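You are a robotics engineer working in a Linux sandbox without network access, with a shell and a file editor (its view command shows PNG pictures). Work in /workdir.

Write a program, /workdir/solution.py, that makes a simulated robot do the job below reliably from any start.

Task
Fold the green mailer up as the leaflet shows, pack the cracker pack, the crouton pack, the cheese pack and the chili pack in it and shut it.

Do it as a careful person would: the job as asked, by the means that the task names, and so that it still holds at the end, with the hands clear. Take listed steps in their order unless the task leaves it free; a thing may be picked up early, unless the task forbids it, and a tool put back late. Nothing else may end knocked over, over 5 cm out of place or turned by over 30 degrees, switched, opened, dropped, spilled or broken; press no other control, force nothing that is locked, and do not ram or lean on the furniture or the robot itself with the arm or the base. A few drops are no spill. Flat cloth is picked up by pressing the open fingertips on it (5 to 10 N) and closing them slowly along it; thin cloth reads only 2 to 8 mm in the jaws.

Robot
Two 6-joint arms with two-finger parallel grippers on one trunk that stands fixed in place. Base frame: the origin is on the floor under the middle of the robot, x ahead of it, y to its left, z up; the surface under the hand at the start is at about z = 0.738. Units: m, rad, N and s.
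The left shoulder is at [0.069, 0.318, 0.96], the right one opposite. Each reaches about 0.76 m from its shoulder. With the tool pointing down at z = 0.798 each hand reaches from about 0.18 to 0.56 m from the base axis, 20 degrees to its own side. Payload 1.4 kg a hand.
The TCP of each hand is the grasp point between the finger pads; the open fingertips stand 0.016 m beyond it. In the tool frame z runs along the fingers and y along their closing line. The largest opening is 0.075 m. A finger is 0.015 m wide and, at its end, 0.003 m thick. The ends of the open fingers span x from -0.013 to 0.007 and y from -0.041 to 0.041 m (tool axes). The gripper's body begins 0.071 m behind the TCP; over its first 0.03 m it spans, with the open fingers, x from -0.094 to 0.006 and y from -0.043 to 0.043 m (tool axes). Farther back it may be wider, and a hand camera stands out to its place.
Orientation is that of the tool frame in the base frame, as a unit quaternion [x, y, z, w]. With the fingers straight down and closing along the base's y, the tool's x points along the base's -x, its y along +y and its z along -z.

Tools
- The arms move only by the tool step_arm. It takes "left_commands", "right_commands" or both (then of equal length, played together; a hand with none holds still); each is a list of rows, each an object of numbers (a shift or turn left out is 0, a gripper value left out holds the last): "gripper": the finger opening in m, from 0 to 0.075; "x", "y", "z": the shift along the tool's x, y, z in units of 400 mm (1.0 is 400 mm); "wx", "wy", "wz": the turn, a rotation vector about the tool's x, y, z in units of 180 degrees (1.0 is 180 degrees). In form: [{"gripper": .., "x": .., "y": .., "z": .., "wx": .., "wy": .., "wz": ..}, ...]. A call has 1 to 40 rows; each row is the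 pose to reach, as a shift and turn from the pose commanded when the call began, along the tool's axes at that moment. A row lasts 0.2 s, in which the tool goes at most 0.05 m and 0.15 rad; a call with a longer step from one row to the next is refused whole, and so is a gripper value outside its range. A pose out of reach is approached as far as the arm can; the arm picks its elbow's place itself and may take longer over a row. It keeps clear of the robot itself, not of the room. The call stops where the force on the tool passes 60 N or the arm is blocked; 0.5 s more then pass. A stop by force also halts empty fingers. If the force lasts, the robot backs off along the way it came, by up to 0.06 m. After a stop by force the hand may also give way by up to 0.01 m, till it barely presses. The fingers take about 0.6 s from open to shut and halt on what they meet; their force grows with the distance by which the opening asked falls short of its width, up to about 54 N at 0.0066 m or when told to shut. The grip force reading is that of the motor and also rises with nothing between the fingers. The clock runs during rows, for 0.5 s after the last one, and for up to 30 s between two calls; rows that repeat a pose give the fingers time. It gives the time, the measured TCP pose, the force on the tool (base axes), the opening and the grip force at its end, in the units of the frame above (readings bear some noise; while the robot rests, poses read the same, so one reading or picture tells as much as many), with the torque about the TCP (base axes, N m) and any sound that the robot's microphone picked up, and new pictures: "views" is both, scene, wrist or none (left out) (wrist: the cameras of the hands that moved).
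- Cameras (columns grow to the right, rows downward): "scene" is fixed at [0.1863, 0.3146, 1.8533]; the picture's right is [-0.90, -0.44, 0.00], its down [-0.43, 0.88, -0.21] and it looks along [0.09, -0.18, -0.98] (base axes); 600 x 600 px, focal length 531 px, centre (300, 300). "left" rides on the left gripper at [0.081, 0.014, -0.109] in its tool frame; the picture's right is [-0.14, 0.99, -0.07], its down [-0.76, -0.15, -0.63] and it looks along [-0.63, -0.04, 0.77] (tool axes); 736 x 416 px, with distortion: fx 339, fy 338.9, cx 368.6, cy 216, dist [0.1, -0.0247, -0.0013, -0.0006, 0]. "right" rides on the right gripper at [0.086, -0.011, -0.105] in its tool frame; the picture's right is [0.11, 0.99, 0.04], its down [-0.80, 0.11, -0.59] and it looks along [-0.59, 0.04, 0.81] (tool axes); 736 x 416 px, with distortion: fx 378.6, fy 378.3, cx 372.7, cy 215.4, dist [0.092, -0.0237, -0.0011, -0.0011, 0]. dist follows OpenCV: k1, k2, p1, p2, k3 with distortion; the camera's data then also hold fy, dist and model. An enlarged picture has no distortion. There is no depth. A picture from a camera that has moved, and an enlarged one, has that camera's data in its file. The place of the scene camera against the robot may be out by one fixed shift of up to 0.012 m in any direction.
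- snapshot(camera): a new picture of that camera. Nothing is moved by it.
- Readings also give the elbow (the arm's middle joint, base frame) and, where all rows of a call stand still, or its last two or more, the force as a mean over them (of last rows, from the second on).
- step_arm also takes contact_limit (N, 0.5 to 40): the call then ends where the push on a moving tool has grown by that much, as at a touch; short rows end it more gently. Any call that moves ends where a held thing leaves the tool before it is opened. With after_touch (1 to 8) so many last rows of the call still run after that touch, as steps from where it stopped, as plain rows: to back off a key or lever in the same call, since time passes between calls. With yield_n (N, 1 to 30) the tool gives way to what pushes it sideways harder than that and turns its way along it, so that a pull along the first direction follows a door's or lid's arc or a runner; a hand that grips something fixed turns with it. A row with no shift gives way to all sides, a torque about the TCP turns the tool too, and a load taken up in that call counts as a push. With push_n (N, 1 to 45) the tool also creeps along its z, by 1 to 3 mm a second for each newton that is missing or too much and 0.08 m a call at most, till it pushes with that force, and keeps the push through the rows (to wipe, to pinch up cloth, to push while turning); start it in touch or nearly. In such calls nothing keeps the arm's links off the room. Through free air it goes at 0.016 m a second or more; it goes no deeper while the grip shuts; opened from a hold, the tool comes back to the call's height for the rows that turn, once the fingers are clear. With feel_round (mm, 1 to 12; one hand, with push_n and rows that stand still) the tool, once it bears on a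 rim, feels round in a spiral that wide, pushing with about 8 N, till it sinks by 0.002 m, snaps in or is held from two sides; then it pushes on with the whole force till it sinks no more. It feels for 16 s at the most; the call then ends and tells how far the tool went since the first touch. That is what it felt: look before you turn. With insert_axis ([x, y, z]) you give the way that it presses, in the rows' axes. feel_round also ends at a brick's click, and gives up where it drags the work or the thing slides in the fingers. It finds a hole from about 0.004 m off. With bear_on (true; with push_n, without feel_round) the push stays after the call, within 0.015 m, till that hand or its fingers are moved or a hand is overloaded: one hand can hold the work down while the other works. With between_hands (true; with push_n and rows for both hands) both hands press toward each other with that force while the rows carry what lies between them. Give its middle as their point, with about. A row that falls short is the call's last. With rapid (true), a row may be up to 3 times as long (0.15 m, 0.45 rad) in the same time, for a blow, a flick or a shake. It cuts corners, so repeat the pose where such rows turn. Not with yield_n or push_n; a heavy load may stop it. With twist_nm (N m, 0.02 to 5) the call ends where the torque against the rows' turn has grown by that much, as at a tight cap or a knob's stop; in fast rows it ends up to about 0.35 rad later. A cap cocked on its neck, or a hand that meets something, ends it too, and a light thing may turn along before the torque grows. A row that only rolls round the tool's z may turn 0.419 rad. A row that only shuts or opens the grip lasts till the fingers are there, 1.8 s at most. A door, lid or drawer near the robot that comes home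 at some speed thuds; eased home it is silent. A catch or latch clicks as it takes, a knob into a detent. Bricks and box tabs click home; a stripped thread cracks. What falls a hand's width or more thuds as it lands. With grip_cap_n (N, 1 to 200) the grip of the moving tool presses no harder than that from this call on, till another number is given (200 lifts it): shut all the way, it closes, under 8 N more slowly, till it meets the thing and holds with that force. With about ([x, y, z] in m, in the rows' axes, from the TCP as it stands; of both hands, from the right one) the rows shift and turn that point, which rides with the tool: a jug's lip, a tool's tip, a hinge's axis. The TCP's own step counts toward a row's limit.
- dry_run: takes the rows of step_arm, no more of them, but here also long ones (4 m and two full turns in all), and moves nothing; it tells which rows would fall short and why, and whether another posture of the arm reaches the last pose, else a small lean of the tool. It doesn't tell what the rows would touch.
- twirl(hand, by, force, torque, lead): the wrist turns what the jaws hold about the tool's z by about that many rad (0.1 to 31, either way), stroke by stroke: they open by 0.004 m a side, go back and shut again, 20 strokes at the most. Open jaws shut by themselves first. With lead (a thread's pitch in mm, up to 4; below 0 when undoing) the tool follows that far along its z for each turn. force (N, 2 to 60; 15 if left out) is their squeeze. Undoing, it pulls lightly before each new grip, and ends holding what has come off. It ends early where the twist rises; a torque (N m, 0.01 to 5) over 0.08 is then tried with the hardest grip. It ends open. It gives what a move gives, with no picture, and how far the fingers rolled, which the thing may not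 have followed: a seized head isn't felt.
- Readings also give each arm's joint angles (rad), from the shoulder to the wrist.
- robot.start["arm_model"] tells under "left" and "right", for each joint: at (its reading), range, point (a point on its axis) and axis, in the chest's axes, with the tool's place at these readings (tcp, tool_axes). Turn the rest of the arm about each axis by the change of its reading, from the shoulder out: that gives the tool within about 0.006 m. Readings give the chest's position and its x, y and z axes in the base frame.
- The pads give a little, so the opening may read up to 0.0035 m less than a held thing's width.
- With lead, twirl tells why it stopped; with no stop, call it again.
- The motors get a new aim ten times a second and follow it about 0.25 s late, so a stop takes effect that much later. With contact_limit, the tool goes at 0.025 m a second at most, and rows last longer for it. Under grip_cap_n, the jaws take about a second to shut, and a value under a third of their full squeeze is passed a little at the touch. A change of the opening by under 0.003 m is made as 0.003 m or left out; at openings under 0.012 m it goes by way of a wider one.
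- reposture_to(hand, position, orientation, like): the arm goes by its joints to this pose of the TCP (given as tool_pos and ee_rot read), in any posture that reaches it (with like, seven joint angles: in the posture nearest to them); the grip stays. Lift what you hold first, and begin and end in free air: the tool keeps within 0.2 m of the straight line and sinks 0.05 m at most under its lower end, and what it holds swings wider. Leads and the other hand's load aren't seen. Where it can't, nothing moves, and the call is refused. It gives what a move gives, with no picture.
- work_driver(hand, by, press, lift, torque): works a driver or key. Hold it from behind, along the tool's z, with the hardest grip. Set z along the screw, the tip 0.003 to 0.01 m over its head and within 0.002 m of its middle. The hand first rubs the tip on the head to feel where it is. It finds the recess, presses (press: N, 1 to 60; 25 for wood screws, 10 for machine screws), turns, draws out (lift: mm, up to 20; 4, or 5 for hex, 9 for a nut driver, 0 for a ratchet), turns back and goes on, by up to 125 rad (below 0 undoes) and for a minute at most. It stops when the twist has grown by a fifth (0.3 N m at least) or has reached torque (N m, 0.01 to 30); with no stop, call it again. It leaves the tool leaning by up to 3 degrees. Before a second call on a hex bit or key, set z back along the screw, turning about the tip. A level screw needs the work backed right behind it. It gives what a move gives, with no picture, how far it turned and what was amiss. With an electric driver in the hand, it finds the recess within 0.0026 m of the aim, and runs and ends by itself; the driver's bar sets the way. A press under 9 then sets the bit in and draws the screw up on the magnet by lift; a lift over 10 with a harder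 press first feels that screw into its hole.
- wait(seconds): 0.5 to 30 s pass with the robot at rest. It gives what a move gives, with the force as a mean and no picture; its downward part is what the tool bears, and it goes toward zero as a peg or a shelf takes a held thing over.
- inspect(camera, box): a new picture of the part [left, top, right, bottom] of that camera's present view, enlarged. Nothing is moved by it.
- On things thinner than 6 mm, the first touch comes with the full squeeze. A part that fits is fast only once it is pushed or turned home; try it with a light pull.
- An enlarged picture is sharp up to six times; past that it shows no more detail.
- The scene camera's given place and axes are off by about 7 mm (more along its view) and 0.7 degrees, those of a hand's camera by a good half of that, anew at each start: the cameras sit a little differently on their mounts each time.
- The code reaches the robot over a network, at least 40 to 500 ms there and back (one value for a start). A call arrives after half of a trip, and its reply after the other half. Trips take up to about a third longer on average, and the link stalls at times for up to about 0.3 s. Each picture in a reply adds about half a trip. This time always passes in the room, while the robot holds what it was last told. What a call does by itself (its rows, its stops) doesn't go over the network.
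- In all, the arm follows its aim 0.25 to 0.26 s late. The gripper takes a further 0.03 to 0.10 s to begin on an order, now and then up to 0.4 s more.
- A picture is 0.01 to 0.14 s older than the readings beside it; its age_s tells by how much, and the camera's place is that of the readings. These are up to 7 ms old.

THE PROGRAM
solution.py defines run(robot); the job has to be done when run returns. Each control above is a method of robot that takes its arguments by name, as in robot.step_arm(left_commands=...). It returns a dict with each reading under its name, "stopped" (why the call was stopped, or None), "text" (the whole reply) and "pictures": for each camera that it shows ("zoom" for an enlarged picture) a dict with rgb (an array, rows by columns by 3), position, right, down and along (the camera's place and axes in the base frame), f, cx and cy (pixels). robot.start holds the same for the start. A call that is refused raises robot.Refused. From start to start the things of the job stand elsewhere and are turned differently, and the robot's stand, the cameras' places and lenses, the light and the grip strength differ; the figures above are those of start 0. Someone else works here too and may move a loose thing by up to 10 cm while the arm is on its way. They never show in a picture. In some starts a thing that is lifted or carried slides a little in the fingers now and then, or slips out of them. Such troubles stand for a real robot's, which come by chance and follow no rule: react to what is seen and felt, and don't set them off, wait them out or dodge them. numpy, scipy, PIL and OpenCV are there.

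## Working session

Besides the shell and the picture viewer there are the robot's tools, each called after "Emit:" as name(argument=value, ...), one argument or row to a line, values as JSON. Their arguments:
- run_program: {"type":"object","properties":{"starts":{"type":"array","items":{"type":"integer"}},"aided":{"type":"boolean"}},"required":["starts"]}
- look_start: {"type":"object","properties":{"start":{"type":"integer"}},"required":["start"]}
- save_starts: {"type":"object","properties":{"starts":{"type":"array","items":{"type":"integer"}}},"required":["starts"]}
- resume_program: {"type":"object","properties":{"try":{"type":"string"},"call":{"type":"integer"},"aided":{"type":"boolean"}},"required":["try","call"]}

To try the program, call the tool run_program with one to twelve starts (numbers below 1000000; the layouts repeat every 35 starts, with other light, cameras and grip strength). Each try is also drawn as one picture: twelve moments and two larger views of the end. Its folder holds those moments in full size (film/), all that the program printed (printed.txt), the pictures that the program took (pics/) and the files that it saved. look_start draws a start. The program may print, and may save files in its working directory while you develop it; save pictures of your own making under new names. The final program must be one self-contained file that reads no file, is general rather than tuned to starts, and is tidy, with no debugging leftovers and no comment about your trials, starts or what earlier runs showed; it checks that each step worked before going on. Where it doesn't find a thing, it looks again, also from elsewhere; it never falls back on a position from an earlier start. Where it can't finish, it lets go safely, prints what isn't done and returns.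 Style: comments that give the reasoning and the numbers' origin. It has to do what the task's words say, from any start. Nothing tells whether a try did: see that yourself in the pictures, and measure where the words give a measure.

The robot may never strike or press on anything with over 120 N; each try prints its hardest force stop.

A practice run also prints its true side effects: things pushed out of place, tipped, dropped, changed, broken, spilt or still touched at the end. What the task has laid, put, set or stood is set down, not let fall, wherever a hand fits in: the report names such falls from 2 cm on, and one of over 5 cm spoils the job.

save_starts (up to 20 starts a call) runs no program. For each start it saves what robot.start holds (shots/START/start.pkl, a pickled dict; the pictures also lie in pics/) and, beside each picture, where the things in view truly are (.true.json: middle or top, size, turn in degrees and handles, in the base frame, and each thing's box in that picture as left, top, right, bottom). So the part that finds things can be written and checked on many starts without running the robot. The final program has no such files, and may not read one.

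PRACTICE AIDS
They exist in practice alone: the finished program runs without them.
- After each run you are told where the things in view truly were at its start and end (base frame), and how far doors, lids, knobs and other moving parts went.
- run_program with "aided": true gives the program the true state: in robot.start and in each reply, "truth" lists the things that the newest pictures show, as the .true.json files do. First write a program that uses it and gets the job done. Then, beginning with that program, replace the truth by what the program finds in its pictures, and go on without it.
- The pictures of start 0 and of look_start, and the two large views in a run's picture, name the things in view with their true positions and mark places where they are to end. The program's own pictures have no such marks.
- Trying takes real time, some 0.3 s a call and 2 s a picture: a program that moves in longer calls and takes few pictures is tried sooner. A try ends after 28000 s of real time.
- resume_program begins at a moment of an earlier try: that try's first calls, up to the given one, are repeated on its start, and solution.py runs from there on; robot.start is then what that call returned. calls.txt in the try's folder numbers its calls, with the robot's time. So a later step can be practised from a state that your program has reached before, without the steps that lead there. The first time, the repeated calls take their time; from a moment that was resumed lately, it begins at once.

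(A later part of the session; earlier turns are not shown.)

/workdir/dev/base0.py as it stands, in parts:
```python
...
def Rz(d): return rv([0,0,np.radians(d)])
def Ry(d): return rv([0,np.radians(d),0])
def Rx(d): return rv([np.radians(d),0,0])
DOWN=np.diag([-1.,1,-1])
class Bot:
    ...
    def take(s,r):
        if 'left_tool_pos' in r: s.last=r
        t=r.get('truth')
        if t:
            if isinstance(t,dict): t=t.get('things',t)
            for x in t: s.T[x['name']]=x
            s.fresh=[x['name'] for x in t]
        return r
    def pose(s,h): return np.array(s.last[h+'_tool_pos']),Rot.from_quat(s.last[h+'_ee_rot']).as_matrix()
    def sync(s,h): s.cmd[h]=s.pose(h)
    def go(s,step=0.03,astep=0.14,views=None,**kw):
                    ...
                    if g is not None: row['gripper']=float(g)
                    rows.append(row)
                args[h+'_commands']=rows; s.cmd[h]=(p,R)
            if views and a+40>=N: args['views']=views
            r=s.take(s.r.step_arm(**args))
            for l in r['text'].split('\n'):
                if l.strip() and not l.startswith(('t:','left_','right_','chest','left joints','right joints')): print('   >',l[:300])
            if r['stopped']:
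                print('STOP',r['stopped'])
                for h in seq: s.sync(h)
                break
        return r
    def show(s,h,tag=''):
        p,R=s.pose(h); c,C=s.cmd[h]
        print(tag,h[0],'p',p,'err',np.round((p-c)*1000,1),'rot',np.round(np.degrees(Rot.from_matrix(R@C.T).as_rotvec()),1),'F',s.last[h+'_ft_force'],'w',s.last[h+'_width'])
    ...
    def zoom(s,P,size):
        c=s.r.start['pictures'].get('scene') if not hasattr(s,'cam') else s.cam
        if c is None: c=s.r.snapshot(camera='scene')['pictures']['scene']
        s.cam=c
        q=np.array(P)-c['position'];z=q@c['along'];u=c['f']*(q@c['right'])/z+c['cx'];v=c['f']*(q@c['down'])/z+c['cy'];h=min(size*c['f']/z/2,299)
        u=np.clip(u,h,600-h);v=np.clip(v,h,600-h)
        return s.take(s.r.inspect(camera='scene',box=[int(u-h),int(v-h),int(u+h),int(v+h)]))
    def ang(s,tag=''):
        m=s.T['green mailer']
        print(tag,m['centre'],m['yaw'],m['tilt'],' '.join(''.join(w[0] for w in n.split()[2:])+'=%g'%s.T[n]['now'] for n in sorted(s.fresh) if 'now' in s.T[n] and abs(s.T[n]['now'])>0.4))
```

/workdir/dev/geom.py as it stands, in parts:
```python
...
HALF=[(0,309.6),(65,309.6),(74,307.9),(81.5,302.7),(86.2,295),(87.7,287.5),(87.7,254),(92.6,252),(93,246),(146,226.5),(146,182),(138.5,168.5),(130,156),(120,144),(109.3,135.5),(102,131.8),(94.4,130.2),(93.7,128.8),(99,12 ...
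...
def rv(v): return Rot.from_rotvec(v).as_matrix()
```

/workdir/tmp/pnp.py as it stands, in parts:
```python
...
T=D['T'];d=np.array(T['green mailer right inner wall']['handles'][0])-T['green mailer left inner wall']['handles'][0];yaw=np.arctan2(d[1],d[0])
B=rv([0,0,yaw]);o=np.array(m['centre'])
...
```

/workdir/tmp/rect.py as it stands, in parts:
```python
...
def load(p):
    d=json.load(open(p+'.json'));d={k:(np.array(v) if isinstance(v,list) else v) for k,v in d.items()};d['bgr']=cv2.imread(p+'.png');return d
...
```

View /workdir/tmp/r.png

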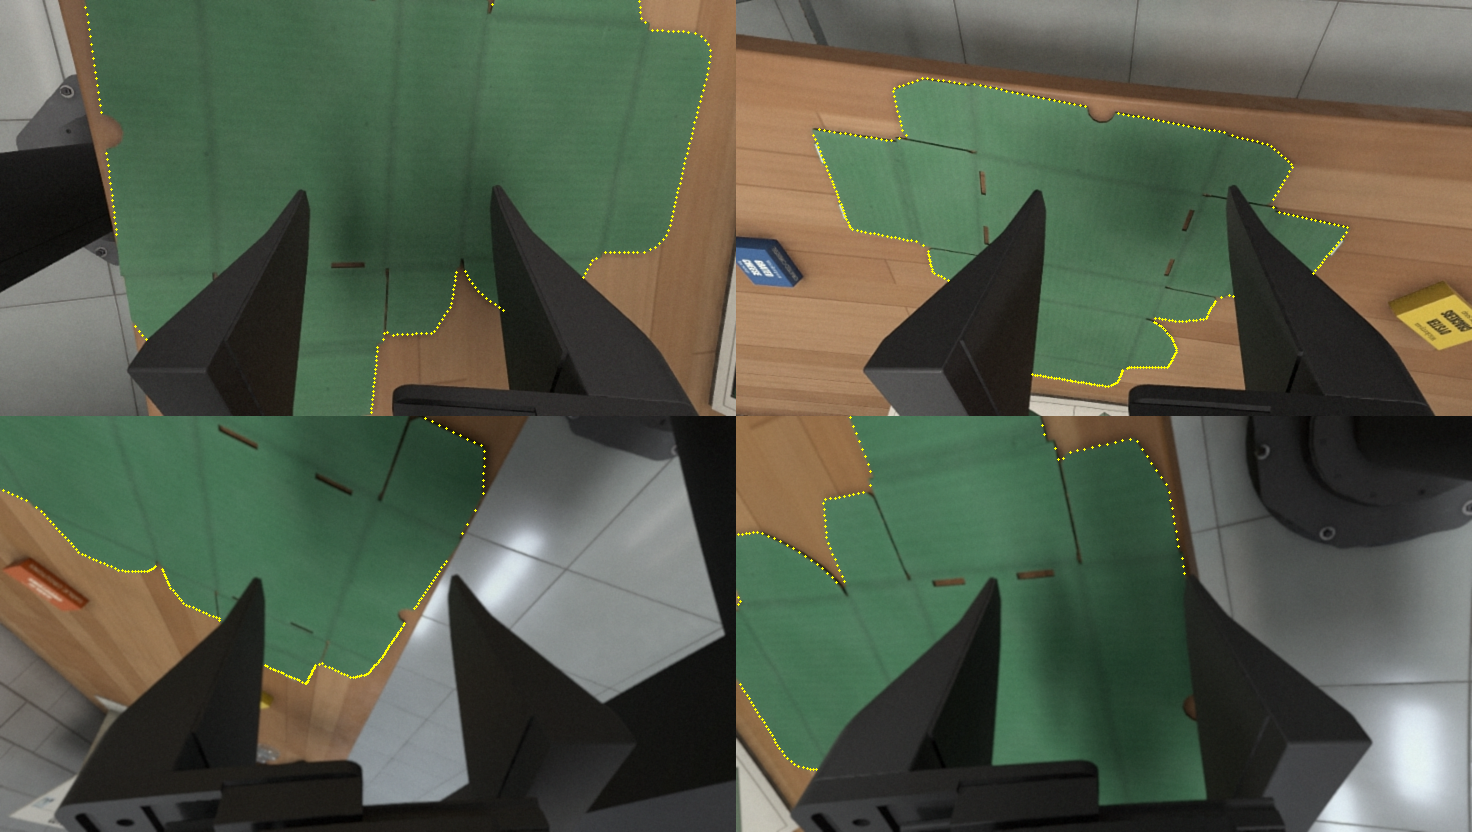

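```bash
cd /workdir && cat > tmp/fit.py <<'EOF'
import sys,pickle;sys.path.insert(0,'dev')
from geom import *
np.set_printoptions(precision=2,suppress=True,linewidth=200)
D=pickle.load(open(sys.argv[1]+'/cal.pkl','rb'));res=pickle.load(open(sys.argv[1]+'/pnp.pkl','rb'))
J=[0,1,3,4,5,6]
for h in('left','right'):
    M=D['start']['arm_model'][h];ch=np.array(D['start']['chest position'])
    at=np.array(M['at'])[J];ax=np.array(M['axis'])[J];pt=np.array(M['point'])[J]+ch;tcp=M['tcp']+ch;TA=np.array(M['tool_axes']).T
    def fk(q):
        R=np.eye(3);t=np.zeros(3);A=[];P=[]
        for i in range(6):
            A.append(R@ax[i]);P.append(R@pt[i]+t)
            E=rv(ax[i]*(q[i]-at[i]));t=t+R@(pt[i]-E@pt[i]);R=R@E
        return R@tcp+t,R@TA,np.array(A),np.array(P)
    def grav(q):
        p,R,A,P=fk(q); ms=[(1,1.47,(P[1]+P[2])/2),(2,.98,(P[2]+P[3])/2),(3,.47,(P[3]+P[4])/2),(4,.4,P[5]),(5,.7,p+R@[-.04,0,-.1])]
        return np.array([sum(m*np.cross(c-P[i],[0,0,-9.81])@A[i] for j,m,c in ms if j>=i) for i in range(6)])
    S=[r for r in res if r[0]==h and r[8]<.35 and r[9]>120]
    print(h,len(S),'fk vs reading',np.std([(fk(np.array(r[3])[J])[0]-r[1])*1000 for r in S],0))
    G=[grav(np.array(r[3])[J]) for r in S]; print('grav range',np.min(G,0),np.max(G,0))
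    def f(x,use,raw=False):
        x=x*use;o=[]
        for (h_,p,R,q,cp,cR,t,C,_,_),g in zip(S,G):
            q=np.array(q)[J];p0,R0,_,_=fk(q);p1,R1,_,_=fk(q+x[:6]+x[12:18]*g+x[24:30]*np.tanh(g/.1))
            E=R1@R0.T;pp=p+p1-p0;RR=E@R
            c=pp+RR@(R.T@(cp-p)+x[6:9]);CC=RR@rv(x[9:12])@R.T@cR
            c=rv(x[21:24])@(c-pt[0])+pt[0]+x[18:21];CC=rv(x[21:24])@CC
            l=cR.T@(p-cp)
            o.append(np.r_[(c+CC@l-t-C@l)*1000,np.degrees(Rot.from_matrix(CC@C.T).as_rotvec())*3])
        return np.array(o) if raw else np.r_[np.ravel(o),x*20]
    for name,idx in(('off+cam',range(12)),('+sag',range(18)),('+base',range(24)),('sag+lash',list(range(18))+list(range(24,30)))):
        use=np.zeros(30);use[list(idx)]=1
        r=least_squares(f,np.zeros(30),args=(use,));e=f(r.x,use,True)
        print(name,'rms',e.std(0)/[1,1,1,3,3,3],'\n   off',np.degrees(r.x[:6]),'cam',r.x[6:9]*1000,np.degrees(r.x[9:12]),'sag',np.degrees(r.x[12:18]),'\n   base',r.x[18:21]*1000,np.degrees(r.x[21:24]),'lash',np.degrees(r.x[24:]))
EOF
python3 tmp/fit.py runs/005_start19
```

```text
left 17 fk vs reading [0.3  0.27 0.25]
grav range [ 0.    5.02  4.29 -0.2  -0.28 -0.01] [ 0.   12.4   5.31  0.55  0.26  0.01]
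off+cam rms [0.74 0.98 0.96 0.21 0.19 0.15] 
   off [ 0.39 -0.69  1.3  -1.94  0.33 -1.17] cam [ 3.74  2.98 -4.15] [-0.   -0.24  1.24] sag [100.76  43.53 125.16 270.15 101.53 114.34] 
   base [1062.4  1868.19 3822.93] [119.22  47.38 272.38] lash [ 40.91  78.46 315.32  32.29  92.15  86.61]
+sag rms [0.7  0.96 0.84 0.21 0.12 0.14] 
   off [ 0.42 -1.44  1.14 -1.72  0.35 -1.16] cam [ 3.6   3.04 -2.36] [-0.02 -0.14  1.23] sag [0.   0.05 0.01 0.49 1.   0.56] 
   base [1199.81 2870.54 4237.07] [443.99  10.76 339.67] lash [ 68.03  18.66 266.67  52.36   8.6  120.53]
+base rms [0.62 0.76 0.67 0.12 0.1  0.12] 
   off [ 0.18  0.31  0.48 -1.44  0.06 -1.32] cam [ 3.25  4.11 -1.6 ] [ 0.07 -0.09  1.42] sag [-0.    0.02 -0.01  0.77  1.66  0.23] 
   base [-2.99 -1.33 -0.6 ] [-0.23 -1.14  0.17] lash [142.13 304.95 231.54 185.96  64.26 473.98]
sag+lash rms [0.66 0.92 0.83 0.21 0.1  0.13] 
   off [ 0.42 -0.74  0.59 -1.64  0.32 -1.17] cam [ 3.58  3.03 -2.12] [-0.04 -0.18  1.22] sag [-0.    0.06 -0.    0.35 -0.9   0.08] 
   base [  -2.29 7144.   1762.89] [ -17.35 -137.72  417.21] lash [-0.   -0.74  0.59  0.06  0.41  0.83]
right 20 fk vs reading [0.22 0.27 0.32]
grav range [ 0.    6.72  4.67  0.06 -0.32 -0.01] [ 0.   13.21  5.53  0.69  0.28  0.02]
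off+cam rms [1.39 2.32 1.47 0.3  0.35 0.18] 
   off [ 1.05 -0.23  2.11 -3.99  0.29  1.18] cam [-0.09  2.11 -9.35] [-0.15 -0.17  0.87] sag [189.72 147.04 140.95  53.93 133.94  27.63] 
   base [1085.5  1779.03 1842.5 ] [84.8  21.57 25.38] lash [ 19.78   0.78  70.35  -5.5  105.94   5.23]
+sag rms [1.1  2.08 1.24 0.41 0.29 0.17] 
   off [ 1.04 -1.39  0.37 -3.88  0.28  1.1 ] cam [-0.5   2.34 -8.89] [-0.16 -0.    0.89] sag [ 0.    0.07  0.42 -1.29  0.57  1.15] 
   base [5897.14 2177.34 1664.01] [251.77 118.16  60.86] lash [  7.37 138.47 120.15  47.82  15.96  28.72]
+base rms [1.07 0.85 0.89 0.12 0.13 0.17] 
   off [-0.03 -1.12 -0.19 -3.64 -0.53  0.56] cam [-1.81  0.48 -6.5 ] [-0.15  0.04  0.39] sag [ 0.    0.05  0.24 -0.32 -0.18  0.42] 
   base [-11.51   1.63   0.9 ] [-0.94 -0.05 -0.23] lash [139.29  23.16 179.25 118.51 126.74  22.71]
sag+lash rms [1.03 1.94 1.24 0.44 0.27 0.17] 
   off [ 1.04 -0.74  0.22 -3.77  0.34  1.05] cam [-0.51  2.46 -8.56] [-0.18 -0.06  0.94] sag [-0.    0.08  0.4  -1.16 -2.4   0.13] 
   base [   72.49  -757.95 -4622.  ] [107.68 384.94 106.65] lash [ 0.   -0.74  0.22 -0.04  0.68  1.32]
```

```bash
cd /workdir
cat >> dev/base0.py <<'EOF'
_log=open('log.txt','w')
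import builtins
def print(*a): builtins.print(*a,file=_log,flush=True)
def boxframe(b):
    m=b.T['green mailer']; return np.array([m['centre'][0],m['centre'][1],m['foot_top_z'][0]]),Rz(m['yaw'])
def touch(b,h,p,R,lim=5,depth=.04):
    b.go(**{h:[(p-[0,0,depth],R)]},step=.002,contact_limit=lim); b.show(h,'touch')
    return b.pose(h)[0]
EOF
cat > dev/e3.py <<'EOF'
def run(robot):
    b=Bot(robot); o,B=boxframe(b)
    W=lambda x,y,z:o+B@np.array([x,y,z])/1000
    Rr=B@Ry(20)@Rz(90)@DOWN; Rl=B@Ry(-30)@Rz(90)@DOWN
    b.go(right=[(W(50,0,100),Rr,0),(W(50,0,45),Rr,0)],left=[(W(-265,0,100),Rl,0),(W(-265,0,40),Rl,0)])
    pr=touch(b,'right',W(50,0,45),Rr)
    for d in(0,2,4,6,8):
        b.go(right=[(pr-[0,0,d/1000],Rr)]*3); b.show('right','press%d'%d)
    pl=touch(b,'left',W(-265,0,40),Rl)
    tip=Rl@[0,0,.016]; dz=(pl+tip-o)[2]*1000; print('dz',dz)
    def L(x,z,R=Rl): return (W(x,0,z+dz)-R@[0,0,.016],R)
    b.zoom(W(-170,0,30),.25)
    for x in(-245,-240,-236,-233,-230,-227):
        b.go(left=[L(x,0)]*3); b.show('left','x%d'%x); b.ang()
    b.zoom(W(-230,0,10),.1)
    for a in(2,4,7,10,15,20,30):
        b.go(left=[L(-103-124*np.cos(np.radians(a)),124*np.sin(np.radians(a)))]*3); b.show('left','a%d'%a); b.ang()
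    b.zoom(W(-170,0,30),.25)
    b.go(left=[L(-250,70)]); b.ang('released'); b.take(robot.wait(seconds=5)); b.ang('5s')
    b.zoom(W(-170,0,30),.25); b.ang()
EOF
cat dev/base0.py dev/e3.py > solution.py
```

```text
(no output)
```

Emit:
run_program(
  starts=[19],
  aided=true,
)

```text
start 19: the program ran to its end; ended at 48 s after 27 calls; force stops 0; side effects: the hand isn't clear of tb box; picture: runs/006_start19/film.png
truly, at the start (base frame, m): green mailer middle [0.423, 0.088, 0.738], turned -97.0 degrees; cracker pack middle [0.495, 0.449, 0.745], turned -127.0 degrees; green mailer inside top [0.427, 0.087, 0.74], turned -97.0 degrees; crouton pack middle [0.757, 0.303, 0.745], turned -55.0 degrees; cheese pack middle [0.506, -0.262, 0.745], turned -1.0 degrees; chili pack middle [0.355, -0.306, 0.745], turned 150.0 degrees; green mailer right front ear middle [0.313, -0.028, 0.738], turned to -0.0 degrees (shut 90.0, open 0.0); green mailer right inner wall middle [0.396, -0.115, 0.738], turned to 0.0 degrees (shut 90.0, open 0.0); green mailer right wall top middle [0.401, -0.081, 0.738], turned to 0.0 degrees (shut 90.0, open 0.0); green mailer right outer wall middle [0.405, -0.046, 0.738], turned to 0.0 degrees (shut 90.0, open 0.0); green mailer front wall middle [0.328, 0.1, 0.738], turned to 0.0 degrees (shut 90.0, open 0.0); green mailer left front ear middle [0.346, 0.227, 0.738], turned to -0.0 degrees (shut 90.0, open 0.0); green mailer right back ear middle [0.5, -0.052, 0.738], turned to 0.0 degrees (shut 90.0, open 0.0); green mailer left outer wall middle [0.44, 0.222, 0.738], turned to 0.0 degrees (shut 90.0, open 0.0); green mailer left wall top middle [0.445, 0.256, 0.738], turned to 0.0 degrees (shut 90.0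, open 0.0); green mailer left inner wall middle [0.449, 0.29, 0.738], turned to 0.0 degrees (shut 90.0, open 0.0)
truly, at the end (base frame, m): green mailer middle [0.423, 0.087, 0.738], turned -97.0 degrees; cracker pack middle [0.495, 0.449, 0.745], turned -127.0 degrees; green mailer inside top [0.427, 0.087, 0.74], turned -97.0 degrees; crouton pack middle [0.757, 0.303, 0.745], turned -55.0 degrees; cheese pack middle [0.506, -0.262, 0.745], turned -1.0 degrees; chili pack middle [0.355, -0.306, 0.745], turned 150.0 degrees; green mailer right outer wall middle [0.405, -0.047, 0.738], turned to 0.0 degrees (shut 90.0, open 0.0); green mailer left inner wall middle [0.449, 0.29, 0.738], turned to -0.0 degrees (shut 90.0, open 0.0); green mailer front wall middle [0.328, 0.099, 0.738], turned to 0.0 degrees (shut 90.0, open 0.0); green mailer back wall middle [0.518, 0.075, 0.738], turned to -0.0 degrees (shut 90.0, open 0.0); green mailer right front ear middle [0.313, -0.028, 0.738], turned to 0.0 degrees (shut 90.0, open 0.0); green mailer left wall top middle [0.444, 0.256, 0.738], turned to -0.0 degrees (shut 90.0, open 0.0); green mailer right wall top middle [0.401, -0.081, 0.738], turned to -0.0 degrees (shut 90.0, open 0.0); green mailer right back ear middle [0.5, -0.052, 0.738], turned to 0.0 degrees (shut 90.0, open 0.0); green mailer left outer wall middle [0.44, 0.221, 0.738], turned to 0.0 degrees (shut 90.0, open 0.0); green mailer right inner wall middle [0.397, -0.115, 0.738], turned to -0.0 degrees (shut 90.0, open 0.0)
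truly, parts that move: green mailer right front ear turns from 90 (shut) to 0 (open) degrees: -0 at the start, -0 to -0 on the way, 0 at the end; green mailer right inner wall turns from 90 (shut) to 0 (open) degrees: 0 at the start, 0 to 0 on the way, -0 at the end; green mailer right wall top turns from 90 (shut) to 0 (open) degrees: 0 at the start, 0 to 0 on the way, -0 at the end; green mailer right outer wall turns from 90 (shut) to 0 (open) degrees: 0 at the start, 0 to 0 on the way, 0 at the end; green mailer front wall turns from 90 (shut) to 0 (open) degrees: 0 at the start, 0 to 0 on the way, 0 at the end; green mailer left front ear turns from 90 (shut) to 0 (open) degrees: -0 at the start, -0 to -0 on the way, 0 at the end; green mailer right back ear turns from 90 (shut) to 0 (open) degrees: 0 at the start, 0 to 0 on the way, 0 at the end; green mailer left outer wall turns from 90 (shut) to 0 (open) degrees: 0 at the start, 0 to 0 on the way, 0 at the end
```

```bash
cd /workdir && cat > dev/mont.py <<'EOF'
import sys,glob,cv2,numpy as np
# usage: mont.py run pattern cols size [slice]
run=sorted(glob.glob('runs/*'))[-1] if sys.argv[1]=='-' else glob.glob('runs/'+sys.argv[1]+'*')[0]
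f=sorted(glob.glob(run+'/'+sys.argv[2]));cols=int(sys.argv[3]);s=int(sys.argv[4])
if len(sys.argv)>5: f=eval('f['+sys.argv[5]+']') if ':' in sys.argv[5] else [f[int(i)] for i in sys.argv[5].split(',')]
ims=[]
for x in f:
    im=cv2.imread(x);im=cv2.resize(im,(s,int(s*im.shape[0]/im.shape[1])),interpolation=cv2.INTER_AREA)
    cv2.putText(im,x.split('/')[-1][:-4],(3,14),0,.5,(0,0,0),3);cv2.putText(im,x.split('/')[-1][:-4],(3,14),0,.5,(0,255,255),1);ims.append(im)
H=max(i.shape[0] for i in ims);ims=[np.pad(i,((0,H-i.shape[0]),(0,0),(0,0))) for i in ims]
while len(ims)%cols: ims.append(0*ims[0])
cv2.imwrite('tmp/z.png',np.vstack([np.hstack(ims[i:i+cols]) for i in range(0,len(ims),cols)]));print(run,len(f))
EOF
cat $(ls -d runs/* | tail -1)/log.txt; python3 dev/mont.py - 'pics/*zoom.png' 4 400
```

```text
   > stopped in row 20 (right hand): the force on the tool changed by as much as was asked; the commanded pose now lies on the row's line, as far along as the tool got
STOP stopped in row 20 (right hand): the force on the tool changed by as much as was asked; the commanded pose now lies on the row's line, as far along as the tool got
touch r p [0.4175 0.0379 0.754 ] err [0. 0. 0.] rot [0. 0. 0.] F [0.3, 1.1, -0.7] w 0.0
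press0 r p [0.418  0.0378 0.7538] err [ 0.5 -0.1 -0.2] rot [-0.  -0.1 -0.1] F [0.2, 0.2, -0.5] w 0.0
press2 r p [0.4177 0.0382 0.7538] err [0.2 0.3 1.8] rot [-0.   0.1  0. ] F [0.1, -0.2, 0.9] w 0.0
press4 r p [0.4179 0.0379 0.7536] err [0.4 0.  3.6] rot [ 0.1 -0.  -0.1] F [0.4, -0.7, 1.8] w 0.0
press6 r p [0.4179 0.0378 0.7535] err [ 0.4 -0.1  5.5] rot [ 0.1 -0.  -0.1] F [-0.6, 0.3, 2.6] w 0.0
press8 r p [0.4177 0.0378 0.7537] err [ 0.2 -0.1  7.7] rot [ 0.1 -0.  -0.1] F [-1.0, -0.6, 2.0] w 0.0
   > stopped in row 17 (left hand): the force on the tool changed by as much as was asked; the commanded pose now lies on the row's line, as far along as the tool got
STOP stopped in row 17 (left hand): the force on the tool changed by as much as was asked; the commanded pose now lies on the row's line, as far along as the tool got
touch l p [0.4561 0.3508 0.755 ] err [0. 0. 0.] rot [0. 0. 0.] F [-0.1, 0.0, 0.2] w 0.0
dz 4.143593539449042
x-245 l p [0.4558 0.343  0.755 ] err [2.  3.9 0. ] rot [ 0.5 -0.2  0.2] F [1.5, 2.1, 1.3] w 0.0
 [0.423, 0.088, 0.738] -97.0 0 
x-240 l p [0.4541 0.3366 0.7547] err [ 0.9  2.4 -0.3] rot [ 0.5 -0.  -0. ] F [0.8, -0.9, -0.2] w 0.0
 [0.423, 0.088, 0.738] -97.0 0 
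x-236 l p [0.4528 0.3332 0.7546] err [ 0.1  3.  -0.4] rot [ 0.5 -0.  -0. ] F [2.0, 2.2, 1.9] w 0.0
 [0.423, 0.088, 0.738] -97.0 0 
x-233 l p [0.4514 0.3308 0.7546] err [-1.   3.6 -0.4] rot [ 0.6 -0.  -0. ] F [0.8, 1.2, 0.7] w 0.0
 [0.423, 0.088, 0.738] -97.0 0 
x-230 l p [0.4512 0.328  0.7544] err [-0.8  3.8 -0.6] rot [ 0.6  0.1 -0. ] F [0.2, 1.0, 0.1] w 0.0
 [0.423, 0.088, 0.738] -97.0 0 
x-227 l p [0.4512 0.3262 0.7546] err [-0.4  5.  -0.4] rot [0.6 0.  0.1] F [0.9, 2.8, -0.2] w 0.0
 [0.423, 0.087, 0.738] -97.0 0 
a2 l p [0.4504 0.3262 0.756 ] err [-1.2  5.  -3.3] rot [0.5 0.2 0. ] F [0.7, 0.2, -1.5] w 0.0
 [0.423, 0.087, 0.738] -97.0 0 
a4 l p [0.4495 0.3234 0.7595] err [-2.1  2.5 -4.1] rot [ 0.4  0.4 -0.1] F [0.9, 0.6, -0.9] w 0.0
 [0.423, 0.087, 0.738] -97.0 0 
a7 l p [0.45   0.3228 0.7659] err [-1.5  2.5 -4.2] rot [ 0.5  0.3 -0.1] F [0.7, 0.7, -0.3] w 0.0
 [0.423, 0.087, 0.738] -97.0 0 
a10 l p [0.4495 0.3224 0.7714] err [-1.9  3.  -5.1] rot [ 0.4  0.4 -0.1] F [3.2, 0.2, -0.5] w 0.0
 [0.423, 0.087, 0.738] -97.0 0 
a15 l p [0.4499 0.3209 0.7821] err [-1.2  3.8 -5. ] rot [0.5 0.2 0. ] F [1.1, 0.9, -0.6] w 0.0
 [0.423, 0.087, 0.738] -97.0 0 
a20 l p [0.4491 0.318  0.7927] err [-1.6  4.2 -4.7] rot [ 0.4  0.3 -0.1] F [0.6, 0.2, -0.7] w 0.0
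 [0.423, 0.087, 0.738] -97.0 0 
a30 l p [0.4494 0.3078 0.8129] err [-0.2  3.  -4.1] rot [ 0.3  0.1 -0. ] F [0.3, 1.1, 0.2] w 0.0
 [0.423, 0.087, 0.738] -97.0 0 
released [0.423, 0.087, 0.738] -97.0 0 
5s [0.423, 0.087, 0.738] -97.0 0 
 [0.423, 0.087, 0.738] -97.0 0 
runs/006_start19 4
```

View /workdir/tmp/z.png

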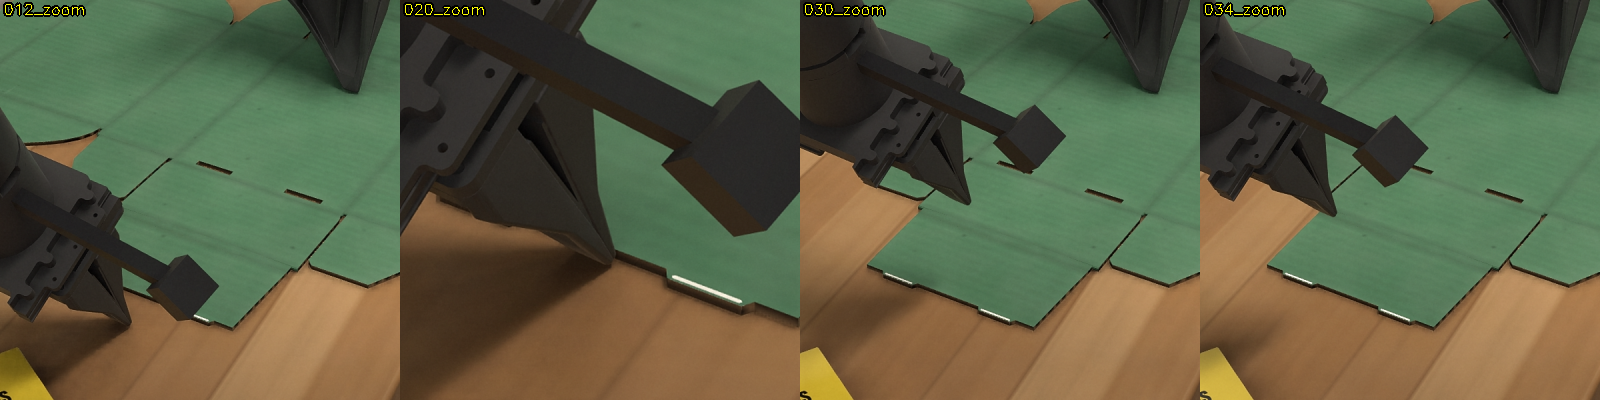

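```bash
cd /workdir && cat > dev/e3.py <<'EOF'
def run(robot):
    b=Bot(robot); o,B=boxframe(b)
    W=lambda x,y,z:o+B@np.array([x,y,z])/1000
    Rr=B@Ry(20)@Rz(90)@DOWN
    b.go(right=[(W(50,0,100),Rr,0),(W(50,0,45),Rr,0)])
    pr=touch(b,'right',W(50,0,45),Rr)
    for d in(20,40):
        b.go(right=[(pr-[0,0,d/1000],Rr)]*3,step=.005); b.show('right','press%d'%d)
    b.take(robot.wait(seconds=3)); b.show('right','later')
    for tilt,over in((30,18),(55,18),(55,30)):
        Rl=B@Ry(-tilt)@Rz(90)@DOWN; dz=0
        def L(x,z,R=Rl): return (W(x,0,z+dz)-R@[0,0,.016],R,0)
        b.go(left=[L(-250,80),L(-250,20)])
        pl=touch(b,'left',L(-250,20)[0],Rl)
        tip=Rl@[0,0,.016]; dz=(pl+tip-o)[2]*1000; print('dz',dz)
        b.go(left=[L(-234+over,-2)]*3,step=.005); b.show('left','push'); b.ang()
        b.zoom(W(-230,0,10),.1); rr=131-over
        for a in(3,6,10,20,30):
            b.go(left=[L(-103-rr*np.cos(np.radians(a)),131*np.sin(np.radians(a)))]*3,step=.005); b.show('left','a%d'%a); b.ang()
        b.zoom(W(-170,0,30),.25); b.show('right')
        up=b.T['green mailer left outer wall']['now']+b.T['green mailer left inner wall']['now']>8
        b.go(left=[L(-260,60)]); b.ang('released'); b.take(robot.wait(seconds=5)); b.ang('5s')
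        if up: break
    b.zoom(W(-170,0,30),.25); b.ang()
EOF
sed -i "s/print('STOP',r\['stopped'\])/pass/; s/l\[:300\]/l[:110]/" dev/base0.py
cat dev/base0.py dev/e3.py > solution.py
```

```text
(no output)
```

Emit:
run_program(
  starts=[19],
  aided=true,
)

```text
start 19: the program ran to its end; ended at 92 s after 42 calls; force stops 0; side effects: the hand isn't clear of tb box; picture: runs/007_start19/film.png
truly, at the start (base frame, m): green mailer middle [0.423, 0.088, 0.738], turned -97.0 degrees; cracker pack middle [0.495, 0.449, 0.745], turned -127.0 degrees; green mailer inside top [0.427, 0.087, 0.74], turned -97.0 degrees; crouton pack middle [0.757, 0.303, 0.745], turned -55.0 degrees; cheese pack middle [0.506, -0.262, 0.745], turned -1.0 degrees; chili pack middle [0.355, -0.306, 0.745], turned 150.0 degrees; green mailer right front ear middle [0.313, -0.028, 0.738], turned to -0.0 degrees (shut 90.0, open 0.0); green mailer right inner wall middle [0.396, -0.115, 0.738], turned to 0.0 degrees (shut 90.0, open 0.0); green mailer right wall top middle [0.401, -0.081, 0.738], turned to 0.0 degrees (shut 90.0, open 0.0); green mailer right outer wall middle [0.405, -0.046, 0.738], turned to 0.0 degrees (shut 90.0, open 0.0); green mailer front wall middle [0.328, 0.1, 0.738], turned to 0.0 degrees (shut 90.0, open 0.0); green mailer left front ear middle [0.346, 0.227, 0.738], turned to -0.0 degrees (shut 90.0, open 0.0); green mailer right back ear middle [0.5, -0.052, 0.738], turned to 0.0 degrees (shut 90.0, open 0.0); green mailer left outer wall middle [0.44, 0.222, 0.738], turned to 0.0 degrees (shut 90.0, open 0.0); green mailer left wall top middle [0.445, 0.256, 0.738], turned to 0.0 degrees (shut 90.0, open 0.0); green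 mailer left inner wall middle [0.449, 0.29, 0.738], turned to 0.0 degrees (shut 90.0, open 0.0)
truly, at the end (base frame, m): green mailer middle [0.421, 0.077, 0.738], turned -96.0 degrees; cracker pack middle [0.495, 0.449, 0.745], turned -127.0 degrees; green mailer inside top [0.425, 0.077, 0.74], turned -96.0 degrees; crouton pack middle [0.757, 0.303, 0.745], turned -55.0 degrees; cheese pack middle [0.506, -0.262, 0.745], turned -1.0 degrees; chili pack middle [0.355, -0.306, 0.745], turned 150.0 degrees; green mailer left inner wall middle [0.442, 0.28, 0.738], turned to 0.0 degrees (shut 90.0, open 0.0); green mailer left wall top middle [0.439, 0.246, 0.738], turned to -0.0 degrees (shut 90.0, open 0.0); green mailer right outer wall middle [0.408, -0.057, 0.738], turned to -0.0 degrees (shut 90.0, open 0.0); green mailer front wall middle [0.327, 0.087, 0.738], turned to -0.0 degrees (shut 90.0, open 0.0); green mailer back wall middle [0.517, 0.068, 0.738], turned to -0.0 degrees (shut 90.0, open 0.0); green mailer left outer wall middle [0.435, 0.212, 0.738], turned to 0.0 degrees (shut 90.0, open 0.0); green mailer right front ear middle [0.315, -0.041, 0.738], turned to 0.0 degrees (shut 90.0, open 0.0); green mailer right wall top middle [0.404, -0.092, 0.738], turned to 0.0 degrees (shut 90.0, open 0.0); green mailer right back ear middle [0.502, -0.06, 0.738], turned to 0.0 degrees (shut 90.0, open 0.0); green mailer left back ear middle [0.528, 0.196, 0.738], turned to 0.0 degrees (shut 90.0, open 0.0)
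truly, parts that move: green mailer right front ear turns from 90 (shut) to 0 (open) degrees: -0 at the start, -0 to -0 on the way, 0 at the end; green mailer right inner wall turns from 90 (shut) to 0 (open) degrees: 0 at the start, 0 to 0 on the way, 0 at the end; green mailer right wall top turns from 90 (shut) to 0 (open) degrees: 0 at the start, 0 to 0 on the way, 0 at the end; green mailer right outer wall turns from 90 (shut) to 0 (open) degrees: 0 at the start, 0 to 0 on the way, -0 at the end; green mailer front wall turns from 90 (shut) to 0 (open) degrees: 0 at the start, 0 to 0 on the way, -0 at the end; green mailer left front ear turns from 90 (shut) to 0 (open) degrees: -0 at the start, -0 to -0 on the way, 0 at the end; green mailer right back ear turns from 90 (shut) to 0 (open) degrees: 0 at the start, 0 to 0 on the way, 0 at the end; green mailer left outer wall turns from 90 (shut) to 0 (open) degrees: 0 at the start, 0 to 0 on the way, 0 at the end
```

```bash
cd /workdir && cat $(ls -d runs/* | tail -1)/log.txt; python3 dev/mont.py - 'pics/*zoom.png' 4 400
```

```text
   > stopped in row 21 (right hand): the force on the tool changed by as much as was asked; the commanded pose now 
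touch r p [0.4176 0.0375 0.7542] err [0. 0. 0.] rot [0. 0. 0.] F [0.7, -0.8, 0.6] w 0.0
press20 r p [0.4165 0.038  0.7526] err [-1.1  0.5 18.4] rot [ 0.8  0.7 -0.1] F [-1.3, -2.6, 7.3] w 0.0
press40 r p [0.4169 0.0381 0.7518] err [-0.7  0.6 37.6] rot [ 1.4  1.3 -0.1] F [-4.0, -7.0, 14.7] w 0.0
later r p [0.417  0.038  0.7517] err [-0.6  0.5 37.5] rot [ 1.7  1.5 -0.2] F [-4.0, -8.3, 14.3] w 0.0
   > stopped in row 13 (left hand): the force on the tool changed by as much as was asked; the commanded pose now l
touch l p [0.4563 0.344  0.7556] err [0. 0. 0.] rot [0. 0. 0.] F [-0.9, -0.7, 0.3] w 0.0
dz 4.743593539449087
push l p [0.4544 0.3243 0.7545] err [ 4.1 14.   0.9] rot [ 1.6 -1.6  0.4] F [1.5, 4.2, 1.9] w 0.0
 [0.423, 0.087, 0.738] -97.0 0 
a3 l p [0.4484 0.3143 0.7582] err [-1.9  4.1 -4.3] rot [ 0.4  0.2 -0.2] F [0.7, 0.4, 0.6] w 0.0
 [0.421, 0.077, 0.738] -96.0 0 
a6 l p [0.4475 0.3144 0.7647] err [-2.7  4.7 -4.6] rot [ 0.4  0.3 -0.2] F [-0.1, 1.1, -0.5] w 0.0
 [0.421, 0.077, 0.738] -96.0 0 
a10 l p [0.4476 0.3106 0.7735] err [-2.5  2.  -4.8] rot [ 0.3  0.3 -0.2] F [1.0, 0.2, -0.2] w 0.0
 [0.421, 0.077, 0.738] -96.0 0 
a20 l p [0.447  0.3052 0.7947] err [-2.5  1.6 -5.7] rot [ 0.3  0.6 -0. ] F [-0.4, -0.8, -1.1] w 0.0
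 [0.421, 0.077, 0.738] -96.0 0 
a30 l p [0.4459 0.2981 0.8171] err [-2.6  2.8 -4. ] rot [ 0.3  0.3 -0.2] F [0.3, -1.0, -0.5] w 0.0
 [0.421, 0.077, 0.738] -96.0 0 
 r p [0.4179 0.0381 0.7554] err [ 0.3  0.6 41.2] rot [ 2.2  1.8 -0.2] F [0.7, 0.4, 0.2] w 0.0
released [0.421, 0.077, 0.738] -96.0 0 
5s [0.421, 0.077, 0.738] -96.0 0 
   > left hand out of reach, approached as far as the arm can: row 3 (row 3: joint 4 at its end (1 is at the should
   > stopped in row 9 (left hand): the force on the tool changed by as much as was asked; the commanded pose now li
touch l p [0.4534 0.352  0.8081] err [0. 0. 0.] rot [0. 0. 0.] F [-0.1, 0.4, -0.5] w 0.0
dz 61.922777018383336
push l p [0.4502 0.3167 0.8068] err [-0.7  1.3  0.7] rot [ 0.6 -0.4  0.6] F [0.0, 0.2, 0.9] w 0.0
 [0.421, 0.077, 0.738] -96.0 0 
   > left hand out of reach, approached as far as the arm can: row 2 (row 2: joint 4 at its end (1 is at the should
a3 l p [0.4489 0.3152 0.807 ] err [-2. -0. -8.] rot [ 0.4 -0.1  0.4] F [2.1, -0.2, 0.7] w 0.0
 [0.421, 0.077, 0.738] -96.0 0 
a6 l p [0.4488 0.3151 0.8135] err [-2.   0.3 -8.3] rot [ 0.6 -0.4  0.4] F [0.7, 0.7, 0.2] w 0.0
 [0.421, 0.077, 0.738] -96.0 0 
a10 l p [0.4472 0.3128 0.8243] err [-3.5 -0.9 -6.5] rot [ 0.5 -0.5  0.9] F [-1.6, -0.1, -1.2] w 0.0
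 [0.421, 0.077, 0.738] -96.0 0 
   > left hand out of reach, approached as far as the arm can: row 4 (row 4: joint 4 at its end (1 is at the should
a20 l p [0.446  0.3095 0.8347] err [ -4.1   0.9 -18.2] rot [ 0.6 -0.6  0.7] F [1.3, -0.4, -0.3] w 0.0
 [0.421, 0.077, 0.738] -96.0 0 
a30 l p [0.4439 0.3001 0.8565] err [ -5.2  -0.3 -17.1] rot [ 0.9 -1.   1.2] F [-0.2, 0.9, -0.7] w 0.0
 [0.421, 0.077, 0.738] -96.0 0 
 r p [0.4181 0.0379 0.7555] err [ 0.5  0.4 41.3] rot [ 2.3  1.9 -0.2] F [0.3, -0.2, -0.5] w 0.0
   > left hand out of reach, approached as far as the arm can: row 1 (row 1: joint 4 at its end (1 is at the should
released [0.421, 0.077, 0.738] -96.0 0 
5s [0.421, 0.077, 0.738] -96.0 0 
   > stopped in row 6 (left hand): the force on the tool changed by as much as was asked; the commanded pose now li
touch l p [0.442  0.2902 0.7561] err [0. 0. 0.] rot [0. 0. 0.] F [0.9, 0.6, 0.0] w 0.0
dz 9.92277701838329
push l p [0.4538 0.3011 0.7559] err [ 4.3 -2.4  1.8] rot [-0.4 -0.3 -0.1] F [-0.9, -1.4, 1.6] w 0.0
 [0.421, 0.077, 0.738] -96.0 0 
a3 l p [0.4522 0.3016 0.7583] err [ 2.8 -1.8 -4.7] rot [-0.6 -0.2 -0.1] F [-0.3, 0.2, -0.5] w 0.0
 [0.421, 0.077, 0.738] -96.0 0 
a6 l p [0.4513 0.3021 0.766 ] err [ 1.9 -0.8 -3.8] rot [-0.4 -0.5 -0.1] F [1.1, 1.0, -0.5] w 0.0
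 [0.421, 0.077, 0.738] -96.0 0 
a10 l p [0.4526 0.3019 0.7757] err [ 3.3 -0.1 -3.1] rot [-0.5 -0.5 -0.1] F [0.9, -0.1, -0.1] w 0.0
 [0.421, 0.077, 0.738] -96.0 0 
a20 l p [0.452  0.2988 0.7972] err [ 3.3  1.4 -3.7] rot [-0.2 -0.8 -0.2] F [0.7, 0.2, -0.5] w 0.0
 [0.421, 0.077, 0.738] -96.0 0 
a30 l p [0.4498 0.2914 0.8179] err [ 2.   1.3 -3.7] rot [-0.1 -0.5 -0.2] F [-0.7, -0.2, -0.6] w 0.0
 [0.421, 0.077, 0.738] -96.0 0 
 r p [0.4182 0.0378 0.7555] err [ 0.6  0.3 41.3] rot [ 2.3  1.9 -0.2] F [0.8, 0.1, -0.3] w 0.0
   > left hand out of reach, approached as far as the arm can: row 1 (row 1: joint 4 at its end (1 is at the should
released [0.421, 0.077, 0.738] -96.0 0 
5s [0.421, 0.077, 0.738] -96.0 0 
 [0.421, 0.077, 0.738] -96.0 0 
runs/007_start19 7
```

View /workdir/tmp/z.png

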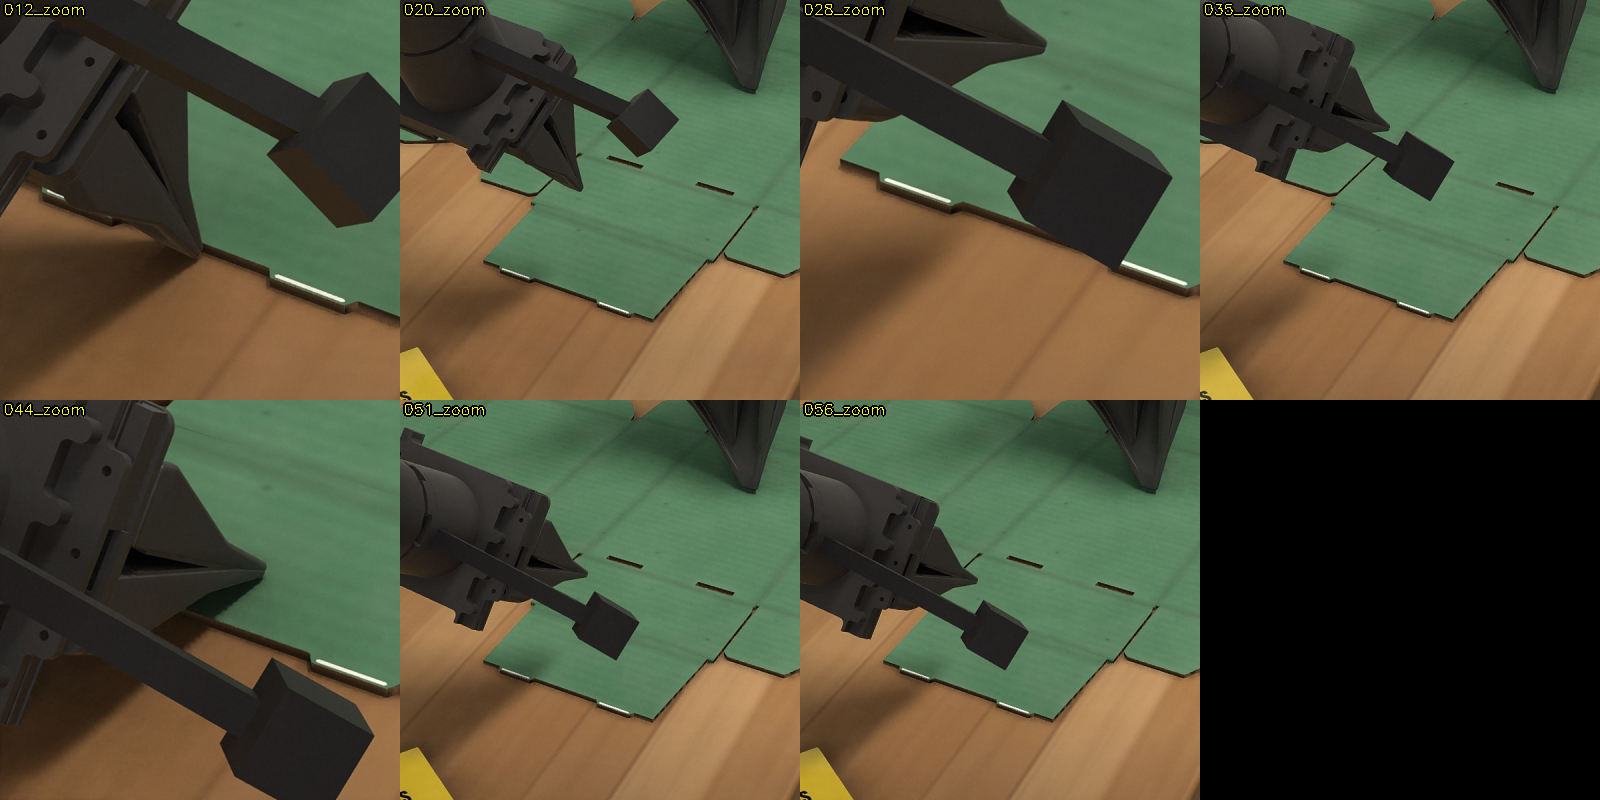

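```bash
cd /workdir && cat > dev/e3.py <<'EOF'
def run(robot):
    b=Bot(robot); o,B=boxframe(b)
    W=lambda x,y,z:o+B@np.array([x,y,z])/1000
    Rr=B@Rz(90+30)@DOWN
    b.go(right=[(W(50,0,100),Rr,0),(W(50,0,45),Rr,0)],left=[(W(-265,0,100),DOWN,0)])
    pr=touch(b,'right',W(50,0,45),Rr)
    b.go(right=[(pr-[0,0,.03],Rr)]*3,step=.005); b.show('right','press')
    for k in range(2):
        b.go(right=[(pr-[0,0,.03],Rr)],left=[(W(-265,0,80-k*20),DOWN,0)]*3); b.show('right','both rows')
    b.go(left=[(W(-265,0,100),DOWN,0)]); b.show('right','left only')
    b.go(right=[(pr-[0,0,.03],Rr)]*3); b.show('right','zero rows')
    b.sync('right')
    b.go(right=[b.cmd['right']]*12,push_n=20,bear_on=True); b.show('right','bear')
    for tilt,over in((30,18),(30,30),(0,25),(45,25)):
        o,B=boxframe(b)
        Rl=B@Rx(15 if tilt>40 else 0)@Ry(-tilt)@Rz(90)@DOWN; dz=0
        def L(x,z,R=Rl): return (W(x,0,z+dz)-R@[0,0,.016],R,0)
        b.go(left=[L(-250,40),L(-250,20)])
        pl=touch(b,'left',L(-250,20)[0],Rl)
        tip=Rl@[0,0,.016]; dz=(pl+tip-o)[2]*1000; print('dz',dz)
        b.go(left=[L(-234+over,-2)]*3,step=.005); b.show('left','push'); b.ang()
        rr=131-over
        for a in(3,6,10,20):
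            b.go(left=[L(-103-rr*np.cos(np.radians(a)),131*np.sin(np.radians(a)))]*3,step=.005); b.show('left','a%d'%a); b.ang()
        b.zoom(W(-170,0,30),.25); b.show('right')
        up=b.T['green mailer left outer wall']['now']+b.T['green mailer left inner wall']['now']>8
        b.go(left=[L(-260,45)]); b.ang('released'); b.take(robot.wait(seconds=5)); b.ang('5s')
        if up: break
    b.zoom(W(-170,0,30),.25); b.ang()
EOF
cat dev/base0.py dev/e3.py > solution.py
```

```text
(no output)
```

Emit:
run_program(
  starts=[19],
  aided=true,
)

```text
start 19: the program ran to its end; ended at 88 s after 39 calls; force stops 0; side effects: tb box is still touched; picture: runs/008_start19/film.png
truly, at the start (base frame, m): green mailer middle [0.423, 0.088, 0.738], turned -97.0 degrees; cracker pack middle [0.495, 0.449, 0.745], turned -127.0 degrees; green mailer inside top [0.427, 0.087, 0.74], turned -97.0 degrees; crouton pack middle [0.757, 0.303, 0.745], turned -55.0 degrees; cheese pack middle [0.506, -0.262, 0.745], turned -1.0 degrees; chili pack middle [0.355, -0.306, 0.745], turned 150.0 degrees; green mailer right front ear middle [0.313, -0.028, 0.738], turned to -0.0 degrees (shut 90.0, open 0.0); green mailer right inner wall middle [0.396, -0.115, 0.738], turned to 0.0 degrees (shut 90.0, open 0.0); green mailer right wall top middle [0.401, -0.081, 0.738], turned to 0.0 degrees (shut 90.0, open 0.0); green mailer right outer wall middle [0.405, -0.046, 0.738], turned to 0.0 degrees (shut 90.0, open 0.0); green mailer front wall middle [0.328, 0.1, 0.738], turned to 0.0 degrees (shut 90.0, open 0.0); green mailer left front ear middle [0.346, 0.227, 0.738], turned to -0.0 degrees (shut 90.0, open 0.0); green mailer right back ear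 middle [0.5, -0.052, 0.738], turned to 0.0 degrees (shut 90.0, open 0.0); green mailer left outer wall middle [0.44, 0.222, 0.738], turned to 0.0 degrees (shut 90.0, open 0.0); green mailer left wall top middle [0.445, 0.256, 0.738], turned to 0.0 degrees (shut 90.0, open 0.0); green mailer left inner wall middle [0.449, 0.29, 0.738], turned to 0.0 degrees (shut 90.0, open 0.0)
truly, at the end (base frame, m): green mailer middle [0.423, 0.088, 0.738], turned -97.0 degrees; cracker pack middle [0.495, 0.449, 0.745], turned -127.0 degrees; green mailer inside top [0.427, 0.087, 0.74], turned -97.0 degrees; crouton pack middle [0.757, 0.303, 0.745], turned -55.0 degrees; cheese pack middle [0.506, -0.262, 0.745], turned -1.0 degrees; chili pack middle [0.355, -0.306, 0.745], turned 150.0 degrees; green mailer left inner wall middle [0.449, 0.29, 0.739], turned to -0.3 degrees (shut 90.0, open 0.0); green mailer right outer wall middle [0.405, -0.046, 0.738], turned to 0.0 degrees (shut 90.0, open 0.0); green mailer front wall middle [0.328, 0.1, 0.738], turned to 0.0 degrees (shut 90.0, open 0.0); green mailer left wall top middle [0.445, 0.256, 0.739], turned to -0.3 degrees (shut 90.0, open 0.0); green mailer back wall middle [0.518, 0.076, 0.738], turned to 0.0 degrees (shut 90.0, open 0.0); green mailer right front ear middle [0.313, -0.028, 0.738], turned to 0.0 degrees (shut 90.0, open 0.0); green mailer right wall top middle [0.401, -0.081, 0.738], turned to -0.0 degrees (shut 90.0, open 0.0); green mailer right back ear middle [0.5, -0.052, 0.738], turned to 0.0 degrees (shut 90.0, open 0.0); green mailer left outer wall middle [0.44, 0.222, 0.739], turned to 0.3 degrees (shut 90.0, open 0.0); green mailer right inner wall middle [0.396, -0.115, 0.738], turned to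 -0.0 degrees (shut 90.0, open 0.0)
truly, parts that move: green mailer right front ear turns from 90 (shut) to 0 (open) degrees: -0 at the start, -0 to -0 on the way, 0 at the end; green mailer right inner wall turns from 90 (shut) to 0 (open) degrees: 0 at the start, 0 to 0 on the way, -0 at the end; green mailer right wall top turns from 90 (shut) to 0 (open) degrees: 0 at the start, 0 to 0 on the way, -0 at the end; green mailer right outer wall turns from 90 (shut) to 0 (open) degrees: 0 at the start, 0 to 0 on the way, 0 at the end; green mailer front wall turns from 90 (shut) to 0 (open) degrees: 0 at the start, 0 to 0 on the way, 0 at the end; green mailer left front ear turns from 90 (shut) to 0 (open) degrees: -0 at the start, -0 to -0 on the way, 0 at the end; green mailer right back ear turns from 90 (shut) to 0 (open) degrees: 0 at the start, 0 to 0 on the way, 0 at the end; green mailer left outer wall turns from 90 (shut) to 0 (open) degrees: 0 at the start, 0 to 9.8 on the way, 0.3 at the end
```

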